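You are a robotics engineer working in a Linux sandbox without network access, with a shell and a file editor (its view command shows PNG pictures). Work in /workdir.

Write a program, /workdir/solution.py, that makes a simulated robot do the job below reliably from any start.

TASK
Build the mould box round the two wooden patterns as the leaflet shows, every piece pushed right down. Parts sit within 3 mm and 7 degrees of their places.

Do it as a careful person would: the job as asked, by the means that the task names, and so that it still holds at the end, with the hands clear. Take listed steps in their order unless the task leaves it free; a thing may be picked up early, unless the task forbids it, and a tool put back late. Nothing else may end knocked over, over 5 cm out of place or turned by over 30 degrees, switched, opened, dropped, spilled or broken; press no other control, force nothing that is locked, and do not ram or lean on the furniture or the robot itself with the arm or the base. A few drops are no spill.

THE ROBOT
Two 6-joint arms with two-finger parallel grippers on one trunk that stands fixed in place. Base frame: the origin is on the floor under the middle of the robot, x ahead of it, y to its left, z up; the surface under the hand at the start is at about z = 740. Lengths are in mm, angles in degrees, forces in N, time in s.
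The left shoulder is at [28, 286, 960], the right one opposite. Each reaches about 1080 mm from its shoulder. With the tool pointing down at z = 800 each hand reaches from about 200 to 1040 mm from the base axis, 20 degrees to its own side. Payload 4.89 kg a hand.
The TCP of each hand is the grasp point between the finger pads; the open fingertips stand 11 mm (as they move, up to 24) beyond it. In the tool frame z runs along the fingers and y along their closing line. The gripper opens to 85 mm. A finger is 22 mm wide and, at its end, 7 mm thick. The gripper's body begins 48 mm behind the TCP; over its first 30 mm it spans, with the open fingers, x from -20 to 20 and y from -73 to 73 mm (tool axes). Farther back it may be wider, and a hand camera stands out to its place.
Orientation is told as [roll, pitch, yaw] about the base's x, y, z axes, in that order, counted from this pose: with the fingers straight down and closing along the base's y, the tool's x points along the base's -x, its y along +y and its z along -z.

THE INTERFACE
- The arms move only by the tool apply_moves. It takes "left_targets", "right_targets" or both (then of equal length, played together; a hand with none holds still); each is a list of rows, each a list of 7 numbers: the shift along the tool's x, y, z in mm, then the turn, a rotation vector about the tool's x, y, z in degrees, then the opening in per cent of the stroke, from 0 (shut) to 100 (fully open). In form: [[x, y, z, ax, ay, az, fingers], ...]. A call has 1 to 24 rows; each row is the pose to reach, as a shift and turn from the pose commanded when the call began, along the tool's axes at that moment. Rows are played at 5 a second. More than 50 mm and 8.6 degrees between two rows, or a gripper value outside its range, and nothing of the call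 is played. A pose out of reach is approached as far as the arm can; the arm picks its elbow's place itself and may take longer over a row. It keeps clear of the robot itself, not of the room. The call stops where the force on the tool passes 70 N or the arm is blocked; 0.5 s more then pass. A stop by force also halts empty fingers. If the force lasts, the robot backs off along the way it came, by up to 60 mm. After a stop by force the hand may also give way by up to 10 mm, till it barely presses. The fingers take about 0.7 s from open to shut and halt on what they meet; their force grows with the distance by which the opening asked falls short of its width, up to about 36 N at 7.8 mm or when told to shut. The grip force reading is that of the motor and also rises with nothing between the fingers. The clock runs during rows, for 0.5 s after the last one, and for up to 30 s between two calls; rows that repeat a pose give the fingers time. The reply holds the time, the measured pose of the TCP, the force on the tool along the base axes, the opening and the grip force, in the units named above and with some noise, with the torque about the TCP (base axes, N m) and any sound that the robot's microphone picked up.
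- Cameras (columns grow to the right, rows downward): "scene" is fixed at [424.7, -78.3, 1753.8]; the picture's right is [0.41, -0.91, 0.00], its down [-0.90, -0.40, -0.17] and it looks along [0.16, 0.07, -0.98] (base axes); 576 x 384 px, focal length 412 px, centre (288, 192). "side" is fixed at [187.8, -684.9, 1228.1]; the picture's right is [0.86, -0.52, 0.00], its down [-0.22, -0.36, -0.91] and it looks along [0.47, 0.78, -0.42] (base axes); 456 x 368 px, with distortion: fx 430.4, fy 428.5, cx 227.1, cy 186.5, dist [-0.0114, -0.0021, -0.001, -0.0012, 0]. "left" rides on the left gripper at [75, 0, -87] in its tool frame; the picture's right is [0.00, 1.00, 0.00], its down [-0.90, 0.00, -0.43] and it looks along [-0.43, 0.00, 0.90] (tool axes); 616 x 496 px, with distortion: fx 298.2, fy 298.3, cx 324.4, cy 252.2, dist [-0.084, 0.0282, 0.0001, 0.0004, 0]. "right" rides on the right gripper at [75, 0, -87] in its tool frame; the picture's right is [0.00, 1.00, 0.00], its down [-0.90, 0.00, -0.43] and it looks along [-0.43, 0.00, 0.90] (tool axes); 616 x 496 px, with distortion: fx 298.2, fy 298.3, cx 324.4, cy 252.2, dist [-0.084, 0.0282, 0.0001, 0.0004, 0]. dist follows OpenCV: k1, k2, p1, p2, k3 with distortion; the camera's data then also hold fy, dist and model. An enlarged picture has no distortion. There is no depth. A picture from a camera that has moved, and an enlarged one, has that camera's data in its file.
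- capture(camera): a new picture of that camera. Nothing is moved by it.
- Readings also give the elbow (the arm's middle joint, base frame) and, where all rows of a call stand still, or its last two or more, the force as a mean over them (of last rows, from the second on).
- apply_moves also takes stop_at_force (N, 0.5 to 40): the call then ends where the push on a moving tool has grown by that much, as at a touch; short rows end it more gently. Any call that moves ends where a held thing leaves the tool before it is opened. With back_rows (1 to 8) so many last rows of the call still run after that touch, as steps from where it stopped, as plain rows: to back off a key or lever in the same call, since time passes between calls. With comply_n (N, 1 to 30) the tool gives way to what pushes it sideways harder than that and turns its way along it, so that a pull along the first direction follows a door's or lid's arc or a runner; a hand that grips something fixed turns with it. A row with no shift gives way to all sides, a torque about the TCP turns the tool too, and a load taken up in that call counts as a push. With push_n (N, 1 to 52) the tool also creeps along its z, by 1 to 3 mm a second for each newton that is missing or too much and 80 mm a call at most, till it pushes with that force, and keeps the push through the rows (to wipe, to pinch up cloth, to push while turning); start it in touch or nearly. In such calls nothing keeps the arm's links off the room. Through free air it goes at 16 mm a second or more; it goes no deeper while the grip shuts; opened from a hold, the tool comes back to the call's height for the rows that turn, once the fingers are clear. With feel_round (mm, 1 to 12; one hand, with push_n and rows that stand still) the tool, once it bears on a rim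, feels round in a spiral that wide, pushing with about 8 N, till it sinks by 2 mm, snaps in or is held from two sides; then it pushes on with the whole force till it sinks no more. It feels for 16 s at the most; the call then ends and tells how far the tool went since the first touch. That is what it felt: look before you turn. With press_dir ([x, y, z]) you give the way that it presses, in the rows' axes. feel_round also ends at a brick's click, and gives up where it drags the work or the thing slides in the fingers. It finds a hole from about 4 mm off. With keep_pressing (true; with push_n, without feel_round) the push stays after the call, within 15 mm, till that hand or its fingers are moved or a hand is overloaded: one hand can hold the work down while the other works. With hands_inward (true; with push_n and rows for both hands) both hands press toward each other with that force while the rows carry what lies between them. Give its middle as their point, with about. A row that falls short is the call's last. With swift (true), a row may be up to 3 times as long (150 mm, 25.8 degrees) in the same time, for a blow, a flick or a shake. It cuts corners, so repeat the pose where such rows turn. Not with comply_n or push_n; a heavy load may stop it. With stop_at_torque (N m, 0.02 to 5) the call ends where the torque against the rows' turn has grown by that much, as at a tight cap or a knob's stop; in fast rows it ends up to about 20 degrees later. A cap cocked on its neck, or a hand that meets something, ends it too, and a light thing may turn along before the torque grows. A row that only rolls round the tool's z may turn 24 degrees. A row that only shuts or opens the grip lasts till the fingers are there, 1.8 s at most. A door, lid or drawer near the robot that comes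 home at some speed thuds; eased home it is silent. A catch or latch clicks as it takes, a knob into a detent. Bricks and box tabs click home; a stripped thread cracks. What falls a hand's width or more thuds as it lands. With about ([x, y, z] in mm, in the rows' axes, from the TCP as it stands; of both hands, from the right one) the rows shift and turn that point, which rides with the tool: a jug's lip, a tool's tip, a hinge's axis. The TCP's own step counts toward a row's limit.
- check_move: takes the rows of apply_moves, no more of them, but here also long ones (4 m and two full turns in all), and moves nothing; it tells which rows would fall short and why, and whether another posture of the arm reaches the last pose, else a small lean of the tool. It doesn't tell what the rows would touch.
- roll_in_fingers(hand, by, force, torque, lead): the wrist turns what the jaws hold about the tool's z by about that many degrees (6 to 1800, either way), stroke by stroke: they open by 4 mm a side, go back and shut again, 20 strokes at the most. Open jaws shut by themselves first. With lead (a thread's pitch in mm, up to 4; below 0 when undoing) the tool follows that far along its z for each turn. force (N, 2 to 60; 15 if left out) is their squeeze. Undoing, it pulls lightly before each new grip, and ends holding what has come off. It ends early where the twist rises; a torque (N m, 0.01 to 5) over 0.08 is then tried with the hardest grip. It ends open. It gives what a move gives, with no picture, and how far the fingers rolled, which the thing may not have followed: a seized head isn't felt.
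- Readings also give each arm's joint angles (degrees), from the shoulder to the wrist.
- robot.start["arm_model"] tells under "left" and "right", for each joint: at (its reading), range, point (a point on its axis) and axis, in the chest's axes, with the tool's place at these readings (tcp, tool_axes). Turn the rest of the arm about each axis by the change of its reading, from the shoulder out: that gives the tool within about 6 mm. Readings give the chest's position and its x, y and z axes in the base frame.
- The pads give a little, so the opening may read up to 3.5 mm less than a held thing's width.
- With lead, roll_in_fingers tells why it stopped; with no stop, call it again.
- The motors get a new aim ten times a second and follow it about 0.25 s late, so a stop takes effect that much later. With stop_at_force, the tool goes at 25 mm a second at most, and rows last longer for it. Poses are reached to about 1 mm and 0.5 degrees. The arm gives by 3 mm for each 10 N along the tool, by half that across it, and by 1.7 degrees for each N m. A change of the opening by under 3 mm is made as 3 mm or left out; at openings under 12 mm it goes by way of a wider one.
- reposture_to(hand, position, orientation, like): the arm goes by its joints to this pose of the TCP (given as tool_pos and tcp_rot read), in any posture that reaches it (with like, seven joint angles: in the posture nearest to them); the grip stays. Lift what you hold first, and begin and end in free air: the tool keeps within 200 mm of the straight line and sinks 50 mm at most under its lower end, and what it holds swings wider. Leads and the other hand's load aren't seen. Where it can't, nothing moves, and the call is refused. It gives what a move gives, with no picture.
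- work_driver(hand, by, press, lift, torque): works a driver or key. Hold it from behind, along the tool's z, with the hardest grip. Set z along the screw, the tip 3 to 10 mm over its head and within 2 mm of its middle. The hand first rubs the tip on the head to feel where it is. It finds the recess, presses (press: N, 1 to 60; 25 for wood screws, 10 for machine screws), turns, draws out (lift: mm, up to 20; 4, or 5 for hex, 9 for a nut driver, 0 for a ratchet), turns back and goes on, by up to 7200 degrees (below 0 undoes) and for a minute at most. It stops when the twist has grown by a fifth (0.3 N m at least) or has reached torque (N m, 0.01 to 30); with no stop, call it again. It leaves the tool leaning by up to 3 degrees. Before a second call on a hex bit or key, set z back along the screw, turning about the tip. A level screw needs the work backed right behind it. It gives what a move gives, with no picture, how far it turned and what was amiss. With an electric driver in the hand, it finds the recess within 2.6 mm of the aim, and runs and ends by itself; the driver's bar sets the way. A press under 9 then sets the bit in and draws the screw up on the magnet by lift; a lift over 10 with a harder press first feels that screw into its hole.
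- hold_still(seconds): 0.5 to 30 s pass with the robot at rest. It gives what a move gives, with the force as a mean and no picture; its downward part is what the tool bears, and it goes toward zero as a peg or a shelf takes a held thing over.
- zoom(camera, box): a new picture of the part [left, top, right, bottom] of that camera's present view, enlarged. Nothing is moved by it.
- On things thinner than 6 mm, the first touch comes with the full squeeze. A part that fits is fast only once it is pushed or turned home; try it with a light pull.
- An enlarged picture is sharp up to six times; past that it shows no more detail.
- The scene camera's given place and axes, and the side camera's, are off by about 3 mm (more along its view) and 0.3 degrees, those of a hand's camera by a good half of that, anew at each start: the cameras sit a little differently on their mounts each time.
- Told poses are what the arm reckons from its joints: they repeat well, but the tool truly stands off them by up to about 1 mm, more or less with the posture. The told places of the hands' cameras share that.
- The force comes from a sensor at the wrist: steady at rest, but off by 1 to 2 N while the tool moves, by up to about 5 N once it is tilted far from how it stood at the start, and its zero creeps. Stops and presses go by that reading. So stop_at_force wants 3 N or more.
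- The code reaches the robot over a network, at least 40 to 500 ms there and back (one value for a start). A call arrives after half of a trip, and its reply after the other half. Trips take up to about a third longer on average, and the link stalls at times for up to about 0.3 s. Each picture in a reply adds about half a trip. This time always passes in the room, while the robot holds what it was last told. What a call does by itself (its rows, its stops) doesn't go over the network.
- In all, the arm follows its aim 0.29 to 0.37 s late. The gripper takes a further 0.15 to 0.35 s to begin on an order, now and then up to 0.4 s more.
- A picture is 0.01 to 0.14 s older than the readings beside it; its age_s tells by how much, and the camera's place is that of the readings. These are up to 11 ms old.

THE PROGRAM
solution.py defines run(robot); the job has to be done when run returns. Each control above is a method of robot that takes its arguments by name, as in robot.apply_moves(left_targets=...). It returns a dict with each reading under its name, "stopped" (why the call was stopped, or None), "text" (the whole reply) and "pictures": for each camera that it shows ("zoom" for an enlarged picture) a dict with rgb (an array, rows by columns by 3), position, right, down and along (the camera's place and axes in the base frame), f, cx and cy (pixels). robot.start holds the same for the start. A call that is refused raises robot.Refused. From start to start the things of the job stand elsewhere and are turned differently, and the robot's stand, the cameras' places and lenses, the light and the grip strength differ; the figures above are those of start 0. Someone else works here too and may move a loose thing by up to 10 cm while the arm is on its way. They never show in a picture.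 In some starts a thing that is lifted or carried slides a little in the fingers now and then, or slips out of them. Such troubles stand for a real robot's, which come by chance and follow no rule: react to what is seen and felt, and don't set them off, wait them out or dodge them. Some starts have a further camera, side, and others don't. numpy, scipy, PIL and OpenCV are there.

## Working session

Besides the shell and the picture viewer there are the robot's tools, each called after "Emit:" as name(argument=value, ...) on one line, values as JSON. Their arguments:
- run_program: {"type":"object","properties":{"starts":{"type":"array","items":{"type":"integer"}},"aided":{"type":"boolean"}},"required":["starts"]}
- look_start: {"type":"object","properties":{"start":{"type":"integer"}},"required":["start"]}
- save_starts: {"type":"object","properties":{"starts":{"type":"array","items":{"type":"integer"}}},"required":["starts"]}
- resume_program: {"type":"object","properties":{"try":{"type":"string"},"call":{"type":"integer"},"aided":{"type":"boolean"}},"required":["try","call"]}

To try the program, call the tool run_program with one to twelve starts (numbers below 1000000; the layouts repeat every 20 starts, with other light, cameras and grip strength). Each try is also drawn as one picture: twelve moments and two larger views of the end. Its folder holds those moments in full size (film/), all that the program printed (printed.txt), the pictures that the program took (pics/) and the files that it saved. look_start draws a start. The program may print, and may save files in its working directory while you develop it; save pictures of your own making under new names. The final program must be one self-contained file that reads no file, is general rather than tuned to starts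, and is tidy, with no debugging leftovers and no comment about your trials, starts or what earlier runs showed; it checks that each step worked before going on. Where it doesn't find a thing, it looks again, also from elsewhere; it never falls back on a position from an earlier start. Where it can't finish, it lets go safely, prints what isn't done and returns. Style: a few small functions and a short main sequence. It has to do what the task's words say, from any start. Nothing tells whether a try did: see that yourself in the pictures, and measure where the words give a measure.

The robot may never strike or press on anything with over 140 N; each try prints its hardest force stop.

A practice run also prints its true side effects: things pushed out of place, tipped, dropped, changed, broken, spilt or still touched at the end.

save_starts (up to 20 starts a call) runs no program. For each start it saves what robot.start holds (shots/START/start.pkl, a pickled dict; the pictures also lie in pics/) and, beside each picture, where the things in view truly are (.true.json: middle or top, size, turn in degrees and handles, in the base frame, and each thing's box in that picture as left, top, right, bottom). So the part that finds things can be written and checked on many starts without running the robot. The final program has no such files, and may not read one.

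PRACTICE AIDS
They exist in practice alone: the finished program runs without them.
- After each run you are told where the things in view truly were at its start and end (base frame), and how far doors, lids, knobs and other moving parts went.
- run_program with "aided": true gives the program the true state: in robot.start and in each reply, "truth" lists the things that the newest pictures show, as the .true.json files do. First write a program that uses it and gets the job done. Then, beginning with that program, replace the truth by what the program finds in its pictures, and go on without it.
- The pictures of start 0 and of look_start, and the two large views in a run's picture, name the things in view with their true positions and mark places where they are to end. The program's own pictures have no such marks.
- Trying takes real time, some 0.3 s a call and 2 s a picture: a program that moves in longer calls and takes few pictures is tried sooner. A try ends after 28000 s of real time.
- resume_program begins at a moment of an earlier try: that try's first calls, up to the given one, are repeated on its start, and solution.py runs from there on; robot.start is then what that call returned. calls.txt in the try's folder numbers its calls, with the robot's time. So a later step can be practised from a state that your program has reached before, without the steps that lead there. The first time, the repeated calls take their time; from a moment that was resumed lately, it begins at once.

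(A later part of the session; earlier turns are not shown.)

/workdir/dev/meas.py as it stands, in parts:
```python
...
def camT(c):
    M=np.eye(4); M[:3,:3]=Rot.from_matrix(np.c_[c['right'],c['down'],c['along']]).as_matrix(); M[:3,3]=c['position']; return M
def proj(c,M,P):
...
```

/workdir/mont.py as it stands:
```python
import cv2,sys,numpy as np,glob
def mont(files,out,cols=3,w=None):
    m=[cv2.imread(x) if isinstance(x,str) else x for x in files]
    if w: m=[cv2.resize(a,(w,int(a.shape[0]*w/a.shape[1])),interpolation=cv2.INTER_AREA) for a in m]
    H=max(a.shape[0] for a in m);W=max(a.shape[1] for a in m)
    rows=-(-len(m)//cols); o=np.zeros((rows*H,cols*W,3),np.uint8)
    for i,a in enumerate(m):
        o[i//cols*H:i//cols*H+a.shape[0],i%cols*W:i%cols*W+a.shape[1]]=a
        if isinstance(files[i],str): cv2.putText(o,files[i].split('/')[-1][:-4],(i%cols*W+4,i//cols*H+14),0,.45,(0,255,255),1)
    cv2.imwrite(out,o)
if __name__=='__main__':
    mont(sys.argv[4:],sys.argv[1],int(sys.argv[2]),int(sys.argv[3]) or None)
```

```bash
cd /workdir; cat > dev/vision.py <<'E'
"""Builds the mould box of the leaflet: patterns, long walls, cross walls, bar, corner locks.

Things are found by their colour and measured by fitting their edges to the pictures. One hand
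works while the other hand's camera watches from the side. Lengths are in mm, angles in degrees.
"""
from functools import reduce
from itertools import product

import cv2
import numpy as np
from scipy.spatial import ConvexHull
from scipy.spatial.transform import Rotation


# ---------------------------------------------------------------- poses

def pose(shift=(0, 0, 0), turn=(0, 0, 0)):
    """A 4 x 4 pose from a shift and a rotation vector."""
    matrix = np.eye(4)
    matrix[:3, :3] = Rotation.from_rotvec(turn, degrees=True).as_matrix()
    matrix[:3, 3] = shift
    return matrix


def flat(x=0, y=0, z=0, yaw=0):
    return pose((x, y, z), (0, 0, yaw))


def between(start, end):
    """Shift and rotation vector from one pose to another, in the first one's axes."""
    step = np.linalg.inv(start) @ end
    return np.r_[step[:3, 3], Rotation.from_matrix(step[:3, :3]).as_rotvec(degrees=True)]


def transform(matrix, points):
    return points @ matrix[:3, :3].T + matrix[:3, 3]


def unit(vectors):
    return vectors / (np.linalg.norm(vectors, axis=-1, keepdims=True) + 1e-12)


def dot(a, b):
    return (a * b).sum(-1, keepdims=True)


def grid(*axes):
    return np.array(list(product(*axes)), float)


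# ---------------------------------------------------------------- shapes

class Shape:
    """A union of convex solids, with sample points along its edges."""

    def __init__(self, solids, bevel=0.0):
        hulls = [ConvexHull(solid) for solid in solids]
        self.planes = [np.unique(hull.equations.round(6), axis=0) for hull in hulls]
        self.corners, self.bevel = np.vstack(solids), bevel
        samples = np.array([sample for hull in hulls for sample in self.edge_samples(hull)])
        points, first, second = samples.transpose(1, 0, 2)
        bare = [self.distance(points + 0.05 * a - 0.3 * unit(b - dot(a, b) * a)) > 0
                for a, b in ((first, second), (second, first))]
        self.points, self.first, self.second = samples[bare[0] & bare[1]].transpose(1, 0, 2)

    @staticmethod
    def edge_samples(hull):
        """Yields a point on an edge and the normals of its two faces, the upper one first."""
        for face, corner in product(range(len(hull.simplices)), range(3)):
            other = hull.neighbors[face, corner]
            normals = sorted(hull.equations[[face, other], :3], key=lambda normal: -normal[2])
            if face < other and normals[0] @ normals[1] < 0.9999:
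                a, b = hull.points[np.delete(hull.simplices[face], corner)]
                length = np.linalg.norm(b - a)
                count = 1 if length < 4.5 else int(1.5 * np.sqrt(length))
                for k in range(count):
                    yield a + (b - a) * (k + 1) / (count + 1), *normals

    def distance(self, points):
        """How far each point lies outside, at least; below zero inside."""
        return np.min([(points @ p[:, :3].T + p[:, 3]).max(1) for p in self.planes], axis=0)

    def hides(self, points, eye, margin):
        """Which points the shape, grown by margin, hides from the eye."""
        hidden = np.zeros(len(points), bool)
        for planes in self.planes:
            at_eye = planes[:, :3] @ eye + planes[:, 3] - margin
            if at_eye.max() > 0:
                at_point = points @ planes[:, :3].T + planes[:, 3] - margin
                cross = at_point / (at_point - at_eye + 1e-9)
                enter = np.where(at_point > 0, np.where(at_eye > 0, 2, cross), 0).max(1)
                hidden |= enter < np.where(at_eye > 0, cross, 1).min(1)
        return hidden


def comb(length, thickness, height, slots, depth, chamfer, slots_up):
    """The solids of a plate with slots cut in from its top or its foot."""
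    sides = (-thickness / 2, thickness / 2)
    stops = [-length / 2, *(x + side * SLOT / 2 for x in slots for side in (-1, 1)), length / 2]
    solids = [grid(span, sides, (0, height - depth)) for span in zip(stops[1:-1:2], stops[2::2])]
    for span in zip(stops[::2], stops[1::2]):
        tip = [x if abs(x) == length / 2 else x + way * chamfer for x, way in zip(span, (1, -1))]
        solids.append(np.vstack([grid(span, sides, (0, height - chamfer)), grid(tip, sides, [height])]))
    return solids if slots_up else [solid * (1, 1, -1) + (0, 0, height) for solid in solids]


def turned(*profiles, x=0):
    """The solids of a turned thing, from convex runs of (radius, height)."""
    angles = np.radians(np.arange(0, 360, 15))
    return [np.array([(x + r * np.cos(a), r * np.sin(a), z) for r, z in profile for a in angles])
            for profile in profiles]


def base_solids():
    solids = [grid((-110, 110), (-29.6, 29.6), (0, BASE_TOP))]
    for side in (-1, 1):
        groove = (side * 29.6, side * 36.4)
        solids += [grid((-110, 110), (side * 36.4, side * 80), (0, BASE_TOP)),
                   grid((-80.4, 80.4), groove, (0, BASE_TOP - 8)),
                   grid((80.4, 110), groove, (0, BASE_TOP)), grid((-110, -80.4), groove, (0, BASE_TOP)),
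                   *turned([(4, BASE_TOP), (4, 34.7), (2.8, 36)], x=30 * side)]
    return solids


def gripper_shape(gap):
    """The hand in its tool frame, with the fingers gap apart."""
    y, tip = gap / 2, np.interp(gap, (24, 34, 51, 85), (TIP, 23.5, 21, 11))
    finger = [grid((-11, 11), (y, y + 7), (tip - 38, tip)),
              grid((-7.5, 7.5), (y, y + 14), (tip - 44, tip - 6.5)),
              np.vstack([grid((-14, 14), (y, y + 14), [tip - 38]), grid((-9, 9), [y + 33], [tip - 46]),
                         grid((-20, 20), (6, 66 + y / 5), (-66, -90))])]
    return Shape(finger + [solid * (1, -1, 1) for solid in finger] + [
        grid((-20, 20), (-25, 25), (-48, -90)), grid((-56, 38), (-42, 42), (-72, -150)),
        grid((38, 102), (-18, 18), (-74, -120)), grid((-60, 60), (-60, 60), (-150, -300))])


SLOT, BASE_TOP, TIP = 6.8, 26, 24
SHAPES = {
    'base': Shape(base_solids(), 0.2),
    'bottle': Shape(turned([(15, 0), (16, 1), (14.5, 32.5), (12.5, 35.7), (9.5, 38.5)],
                           [(9.5, 38.5), (6.8, 43.5)], [(6.8, 43.5), (6.8, 60)])),
    'skittle': Shape(turned([(13, 0), (16.5, 15.5), (15, 27.5), (8, 38)], [(8, 38), (7.6, 42)],
                            [(7.6, 42), (10.4, 47.5), (10.4, 55), (6, 60)])),
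    'long wall': Shape(comb(160, 6, 78, (-60, 0, 60), 35, 1.6, True), 0.5),
    'cross wall': Shape(comb(100, 6, 70, (-33, 33), 35.5, 1.5, False), 0.5),
    'bar': Shape(comb(150, 16, 22, (-60, 0, 60), 10, 1.2, False), 0.3),
    'lock': Shape([grid((-12, 12), (-12, 12), (12, 22))]
                  + [grid((3.4 * x, 12 * x), (3.4 * y, 12 * y), (0, 12)) for x, y in grid((-1, 1), (-1, 1))], 0.8),
    'long rack': Shape([grid((-60, 60), (-45, 45), (0, 22))]),
    'cross rack': Shape([grid((-70, 70), (-26, 26), (0, 22))]),
    'leaflet': Shape([np.vstack([grid((-210, 210), (0, 193), [0]), grid((-210, 210), [150], [263])])]),
}

# Colour as logarithms relative to the table's: least and most of brightness, red / green, blue / green.
GREY, WOOD = ((0.3, -0.3, 0.11), (2, -0.12, 0.4)), ((-0.9, -0.14, -0.3), (0.4, -0.02, -0.03))
COLOURS = {
    'base': ((-2.5, -0.25, 0.08), (-0.05, -0.06, 0.3)),
    'bottle': ((0.2, -0.14, -0.14), (1.5, 0.02, 0.09)),
    'skittle': ((-1.5, 0.13, -0.42), (0.2, 0.38, -0.07)),
    'cross wall': ((-2, -2, 0.42), (1, -0.33, 2)),
    'lock': ((-1.2, 0.33, -2), (1, 2, -0.42)),
    'long wall': GREY, 'bar': GREY, 'leaflet': GREY, 'long rack': WOOD, 'cross rack': WOOD,
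}


class Link:
    """One pose in a chain of poses. Fitting changes it in place."""

    def __init__(self, matrix):
        self.matrix = matrix


class Chain:
    """Something that stands at the product of its links."""

    def __init__(self, *links):
        self.links = [link if isinstance(link, Link) else Link(link) for link in links]

    @property
    def pose(self):
        return reduce(np.matmul, [link.matrix for link in self.links])


class Body(Chain):
    def __init__(self, kind, *links, shape=None):
        super().__init__(*links)
        self.kind, self.shape = kind, shape or SHAPES[kind]

    def local(self, points):
        return transform(np.linalg.inv(self.pose), points)

    @property
    def corners(self):
        return transform(self.pose, self.shape.corners)


def clearance(body, others):
    """The least gap between a body and the others."""
    pairs = [pair for other in others for pair in ((body, other), (other, body))]
    return min([a.shape.distance(a.local(transform(b.pose, b.shape.points))).min() for a, b in pairs],
               default=np.inf)


# ---------------------------------------------------------------- pictures

def camera_pose(picture):
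    axes = np.column_stack([picture['right'], picture['down'], picture['along']])
    return pose(picture['position'], Rotation.from_matrix(axes).as_rotvec(degrees=True))


class View(Chain):
    """A picture with its camera. Its first link is the told pose of the camera."""

    def __init__(self, picture, *links, table=None):
        super().__init__(camera_pose(picture), *links)
        self.image = cv2.GaussianBlur(picture['rgb'].astype(np.float32), (0, 0), 0.8) + 2
        self.f, self.centre = picture['f'], np.array([picture['cx'], picture['cy']]) - 0.5
        self.size = np.array(self.image.shape[1::-1])
        self.table = table

    def project(self, points):
        local = transform(np.linalg.inv(self.pose), points)
        return self.centre + self.f * local[..., :2] / np.maximum(local[..., 2:], 1)

    def onto(self, pixels, height):
        """Where the rays through these pixels meet a level plane."""
        rays = np.c_[(pixels - self.centre) / self.f, np.ones(len(pixels))] @ self.pose[:3, :3].T
        return self.pose[:3, 3] + rays * (height - self.pose[2, 3]) / np.minimum(rays[:, 2:], -1e-3)

    def shows(self, pixels):
        return ((pixels > 2) & (pixels < self.size - 3)).all(-1)

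    def at(self, image, pixels):
        u, v = np.clip(np.rint(pixels), 0, self.size - 1).astype(int).T
        return image[v, u]

    def mask(self, kind):
        """The pixels that have this kind's colour."""
        red, green, blue = np.log(self.image / self.table).transpose(2, 0, 1)
        colour = np.dstack([green, red - green, blue - green])
        return cv2.inRange(colour, *COLOURS[kind]) // 255

    def cover(self, bodies):
        """The pixels that these bodies take up."""
        covered = np.zeros(self.image.shape[:2], np.uint8)
        for body in bodies:
            cv2.fillConvexPoly(covered, cv2.convexHull(self.project(body.corners).astype(np.int32)), 1)
        return cv2.dilate(covered, np.ones((5, 5)))


def outline(view, body, blockers=()):
    """The edge points of a body that a view shows, and the outward direction across each."""
    shape, eye = body.shape, body.local(view.pose[:3, 3])
    first, second, rays = shape.first, shape.second, unit(eye - shape.points)
    faces = np.c_[dot(first, rays), dot(second, rays)]
    rim = faces.prod(1, keepdims=True) < 0
    keep = rim[:, 0] | (faces.min(1) > 0.03) & (dot(first, second)[:, 0] < 0.75)
    across = unit(np.cross(np.cross(first, second), rays))
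    across *= np.sign(dot(across, np.where(rim, first + second, second - first)))
    outward = np.where(rim, across, unit(first + second))
    points = shape.points + shape.bevel * (outward - (first + second) / (1 + dot(first, second)))
    keep[keep] = ~shape.hides(shape.points[keep], eye, -0.02)
    points, across = transform(body.pose, points[keep]), across[keep] @ body.pose[:3, :3].T
    keep = view.shows(view.project(points))
    for other in blockers:
        if other is not body:
            keep[keep] = ~other.shape.hides(other.local(points[keep]), other.local(view.pose[:3, 3]), 1.0)
    return points[keep], across[keep]


def edge_offsets(view, points, across, reach):
    """How far across each point the picture has its edge, how well that is known, and if it has one."""
    pixels = view.project(points)
    way = view.project(points + across) - pixels
    scale = np.linalg.norm(way, axis=1)
    way, reach = way / scale[:, None], np.maximum(reach * scale, 1.5)[:, None]
    steps = np.arange(-np.ceil(reach.max()) - 2, np.ceil(reach.max()) + 2.1, 0.5)
    line = pixels[:, None] + steps[:, None] * way[:, None]
    strip = [(line + side * way[:, None, ::-1] * (1, -1)).astype(np.float32) for side in (-1.5, 0, 1.5)]
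    colours = np.mean([cv2.remap(view.image, part, None, cv2.INTER_CUBIC, borderMode=cv2.BORDER_REPLICATE)
                       for part in strip], axis=0)
    slope = np.linalg.norm(colours[:, 2:] - colours[:, :-2], axis=2)
    before, here, after, steps = slope[:, :-2], slope[:, 1:-1], slope[:, 2:], steps[2:-2]
    peaks = (here >= before) & (here > after) & (here > EDGE_STEP) & (abs(steps) <= reach)
    best = np.arange(len(points)), np.argmax(peaks * np.sqrt(here) * np.exp(-(steps / reach) ** 2), axis=1)
    bend = np.minimum(before[best] - 2 * here[best] + after[best], -1e-6)
    offsets = steps[best[1]] + 0.25 * (before[best] - after[best]) / bend
    return offsets / scale, np.hypot(0.15, 0.35 / scale), peaks[best]


EDGE_STEP = 2.5


def leverage(points, across, chain, free):
    """How the points move across their edges with each free link of a chain."""
    effect, frame = np.zeros((len(points), len(free), 6)), np.eye(4)
    for link in chain.links:
        frame = frame @ link.matrix
        if link in free:
            way = across @ frame[:3, :3]
            arm = transform(np.linalg.inv(frame), points)
            effect[:, list(free).index(link)] = np.c_[way, np.radians(np.cross(arm, way))]
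    return effect.reshape(len(points), 6 * len(free))


def fit(views, bodies, free, reaches, blockers=()):
    """Moves the free links, each within its six slacks, till the bodies' edges lie on those seen."""
    stiffness = 1 / np.maximum(np.concatenate(list(free.values())), 1e-3) ** 2
    moved = np.zeros(len(stiffness))
    for reach in reaches:
        rows = [np.zeros((0, 2 + len(moved)))]
        for view, body in product(views, bodies):
            points, across = outline(view, body, [*bodies, *blockers])
            if len(points):
                offsets, noise, found = edge_offsets(view, points, across, reach)
                effect = leverage(points, across, body, free) - leverage(points, across, view, free)
                rows.append(np.c_[offsets, noise, effect][found])
        rows = np.vstack(rows)
        offsets, noise, effect, step = rows[:, 0], rows[:, 1], rows[:, 2:], 0 * moved
        for _ in range(8):
            weights = (1 + ((offsets - effect @ step) / np.maximum(reach / 3, 1.5 * noise)) ** 2) ** -2 / noise ** 2
            step = np.linalg.solve(effect.T @ (effect * weights[:, None]) + np.diag(stiffness),
                                   effect.T @ (weights * offsets) - stiffness * moved)
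        moved += step
        for link, change in zip(free, step.reshape(-1, 6)):
            link.matrix = link.matrix @ pose(change[:3], change[3:])


def support(view, body, blockers=()):
    """The share of a body's edge points at which the picture has an edge."""
    points, across = outline(view, body, blockers)
    if len(points) < 8:
        return 0.0
    offsets, noise, found = edge_offsets(view, points, across, 1.0)
    return np.mean(found & (abs(offsets) < 3 * noise))


def edge_maps(view, kind, spread):
    """For 16 outward directions: how much the surroundings of each pixel look like this kind's edge."""
    slopes = [[cv2.Sobel(image, cv2.CV_32F, dx, 1 - dx) / 8 for dx in (1, 0)]
              for image in (view.image, cv2.GaussianBlur(view.mask(kind).astype(np.float32), (0, 0), 1.2))]
    disc = cv2.getStructuringElement(cv2.MORPH_ELLIPSE, (2 * int(spread / 2) + 1,) * 2)
    maps = []
    for angle in np.radians(np.arange(16) * 22.5):
        c, s = np.float32(np.cos(angle)), np.float32(np.sin(angle))
        (du, dv), (mu, mv) = slopes
        plain = (abs(c * du + s * dv) - 1.5 * abs(c * dv - s * du)).max(2) / (2 * EDGE_STEP)
        coloured = (-c * mu - s * mv - 1.5 * abs(c * mv - s * mu)) / 0.15
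        both = sum(cv2.dilate(np.clip(part, 0, 1), disc) for part in (plain, coloured)) / 2
        maps.append(cv2.GaussianBlur(both, (0, 0), max(spread / 3, 0.5)))
    return np.array(maps)


def rate(view, maps, body, shifts, blockers):
    """How well the body's edges match the maps after each of the shifts."""
    points, across = outline(view, body, blockers)
    every = max(1, len(points) // 100)
    points, across = points[::every], across[::every]
    way = view.project(points + across) - view.project(points)
    bins = np.rint(np.arctan2(way[:, 1], way[:, 0]) / np.radians(22.5)).astype(int) % 16
    pixels = view.project(points + shifts[:, None])
    u, v = np.clip(np.rint(pixels), 0, view.size - 1).astype(int).transpose(2, 0, 1)
    return (maps[bins, v, u] * view.shows(pixels)).sum(1) / max(len(points), 20)
E
cat > dev/dbg.py <<'E'
def overlay(view, bodies, blockers=(), k=1):
    m=cv2.resize(cv2.cvtColor(np.clip(255*((view.image-2).clip(0)/255)**.75,0,255).astype('u1'),cv2.COLOR_RGB2BGR),None,fx=k,fy=k,interpolation=cv2.INTER_CUBIC)
    for b in bodies:
        p,a=outline(view,b,[*bodies,*blockers])
        if not len(p): continue
        off,noise,found=edge_offsets(view,p,a,1.0); ok=found&(abs(off)<3*noise)
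        for (u,v),g in zip(view.project(p),ok):
            cv2.circle(m,(int(((u+.5)*k-.5)*16),int(((v+.5)*k-.5)*16)),14,(0,255,0) if g else (0,0,255),-1,cv2.LINE_AA,4)
    return m
E
cat > /tmp/a.py <<'E'
import sys,time,pickle; sys.path[:0]=['.','dev']
t=time.time(); exec(open('dev/vision.py').read()); exec(open('dev/dbg.py').read()); print(time.time()-t,{k:len(s.points) for k,s in SHAPES.items()})
from mont import mont
np.set_printoptions(precision=2,suppress=True,linewidth=200)
L=pickle.load(open('runs/005_start0/geo.pkl','rb'))
fix=Link(np.eye(4)); V=[View(c,fix) for c in L[0:16:2]]
base=Body('base',flat(640,27,740,-84))
t=time.time(); fit(V,[base],{base.links[0]:(9,9,9,.01,.01,5),fix:(2,2,2,.3,.3,.3),**{v.links[0]:(.2,.2,.2,.05,.05,.05) for v in V}},(4,3,2,1,1)); print(time.time()-t)
print(between(np.eye(4),base.pose),between(np.eye(4),fix.matrix),[round(support(v,base),2) for v in V])
for v,c in zip(V,L[0:16:2]): print(between(camera_pose(c),v.links[0].matrix))
ims=[overlay(V[0],[base]),overlay(V[3],[base])]
L=pickle.load(open('runs/006_start0/geo.pkl','rb'))
DOWN=pose(turn=(0,180,0))
for i,kind,h in ((10,'bottle',68),(14,'skittle',68),(18,'lock',36),(22,'bar',34),(26,'long wall',82)):
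    c=L[i]; r=c['read']; tool=np.eye(4); tool[:3,:3]=Rotation.from_euler('xyz',r['left_tcp_rot'],degrees=True).as_matrix(); tool[:3,3]=r['left_tool_pos']; tool=tool@DOWN
    t=time.time(); g=Body('hand',tool,shape=gripper_shape(r['left_finger_gap'])); t1=time.time()-t
    b=Body(kind,tool,pose((0,0,h))@DOWN); v=View(c,fix)
    fit([v],[b],{b.links[1]:(2,.5,2,.3,2,.5)},(2,1.5,1,1),[g]); print(kind,t1,time.time()-t,between(pose((0,0,h))@DOWN,b.links[1].matrix),support(v,b,[g]))
    ims.append(overlay(v,[b,g]))
    c=L[i+1]; r=c['read']; tool=np.eye(4); tool[:3,:3]=Rotation.from_euler('xyz',r['left_tcp_rot'],degrees=True).as_matrix(); tool[:3,3]=r['left_tool_pos']; tool=tool@DOWN
    v=View(c); g.links[0].matrix=tool; b.links[0].matrix=tool
    fit([v],[b],{v.links[0]:(3,3,3,.3,.3,.3)},(3,2,1.5,1,1),[g]); print(support(v,b,[g])); ims.append(overlay(v,[b,g]))
mont(ims,'/tmp/a.png',3)
E
python3 /tmp/a.py
```

```text
0.5196259021759033 {'base': 668, 'bottle': 600, 'skittle': 768, 'long wall': 344, 'cross wall': 248, 'bar': 312, 'lock': 200, 'long rack': 148, 'cross rack': 136, 'leaflet': 230}
0.16819143295288086
[640.42  26.67 740.    -0.01   0.   -83.75] [-0.89 -0.85 -0.36 -0.14 -0.09 -0.06] [np.float64(0.99), np.float64(0.94), np.float64(0.98), np.float64(0.97), np.float64(0.99), np.float64(0.98), np.float64(0.97), np.float64(0.96)]
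[ 0.02  0.1   0.14 -0.02  0.   -0.  ]
[-0.01  0.16 -0.1  -0.03  0.01  0.03]
[-0.18 -0.08  0.12 -0.04 -0.06 -0.04]
[ 0.06  0.03 -0.08 -0.   -0.05 -0.03]
[ 0.01 -0.14  0.12  0.04  0.02 -0.  ]
[-0.06  0.03 -0.01  0.05  0.02  0.04]
[ 0.02 -0.02 -0.01 -0.01  0.09 -0.01]
[ 0.13 -0.1  -0.18  0.01 -0.04  0.01]
bottle 0.010942459106445312 0.021930456161499023 [-0.72 -0.21  0.65  0.01  0.33  0.01] 0.975
0.9375
skittle 0.010967016220092773 0.021667003631591797 [ 0.26  0.28  1.23  0.15 -0.74  0.02] 0.9411764705882353
0.9772727272727273
lock 0.010533332824707031 0.02068042755126953 [ 0.09  0.01 -0.22 -0.09  2.    0.  ] 0.9565217391304348
0.9827586206896551
bar 0.010607481002807617 0.019733190536499023 [-0.    0.01 -0.16 -0.   -0.26  0.23] 1.0
0.8169014084507042
long wall 0.010697364807128906 0.022054195404052734 [ 1.73 -0.11  0.65  0.17 -1.43 -0.04] 0.8923076923076924
0.8670520231213873
```

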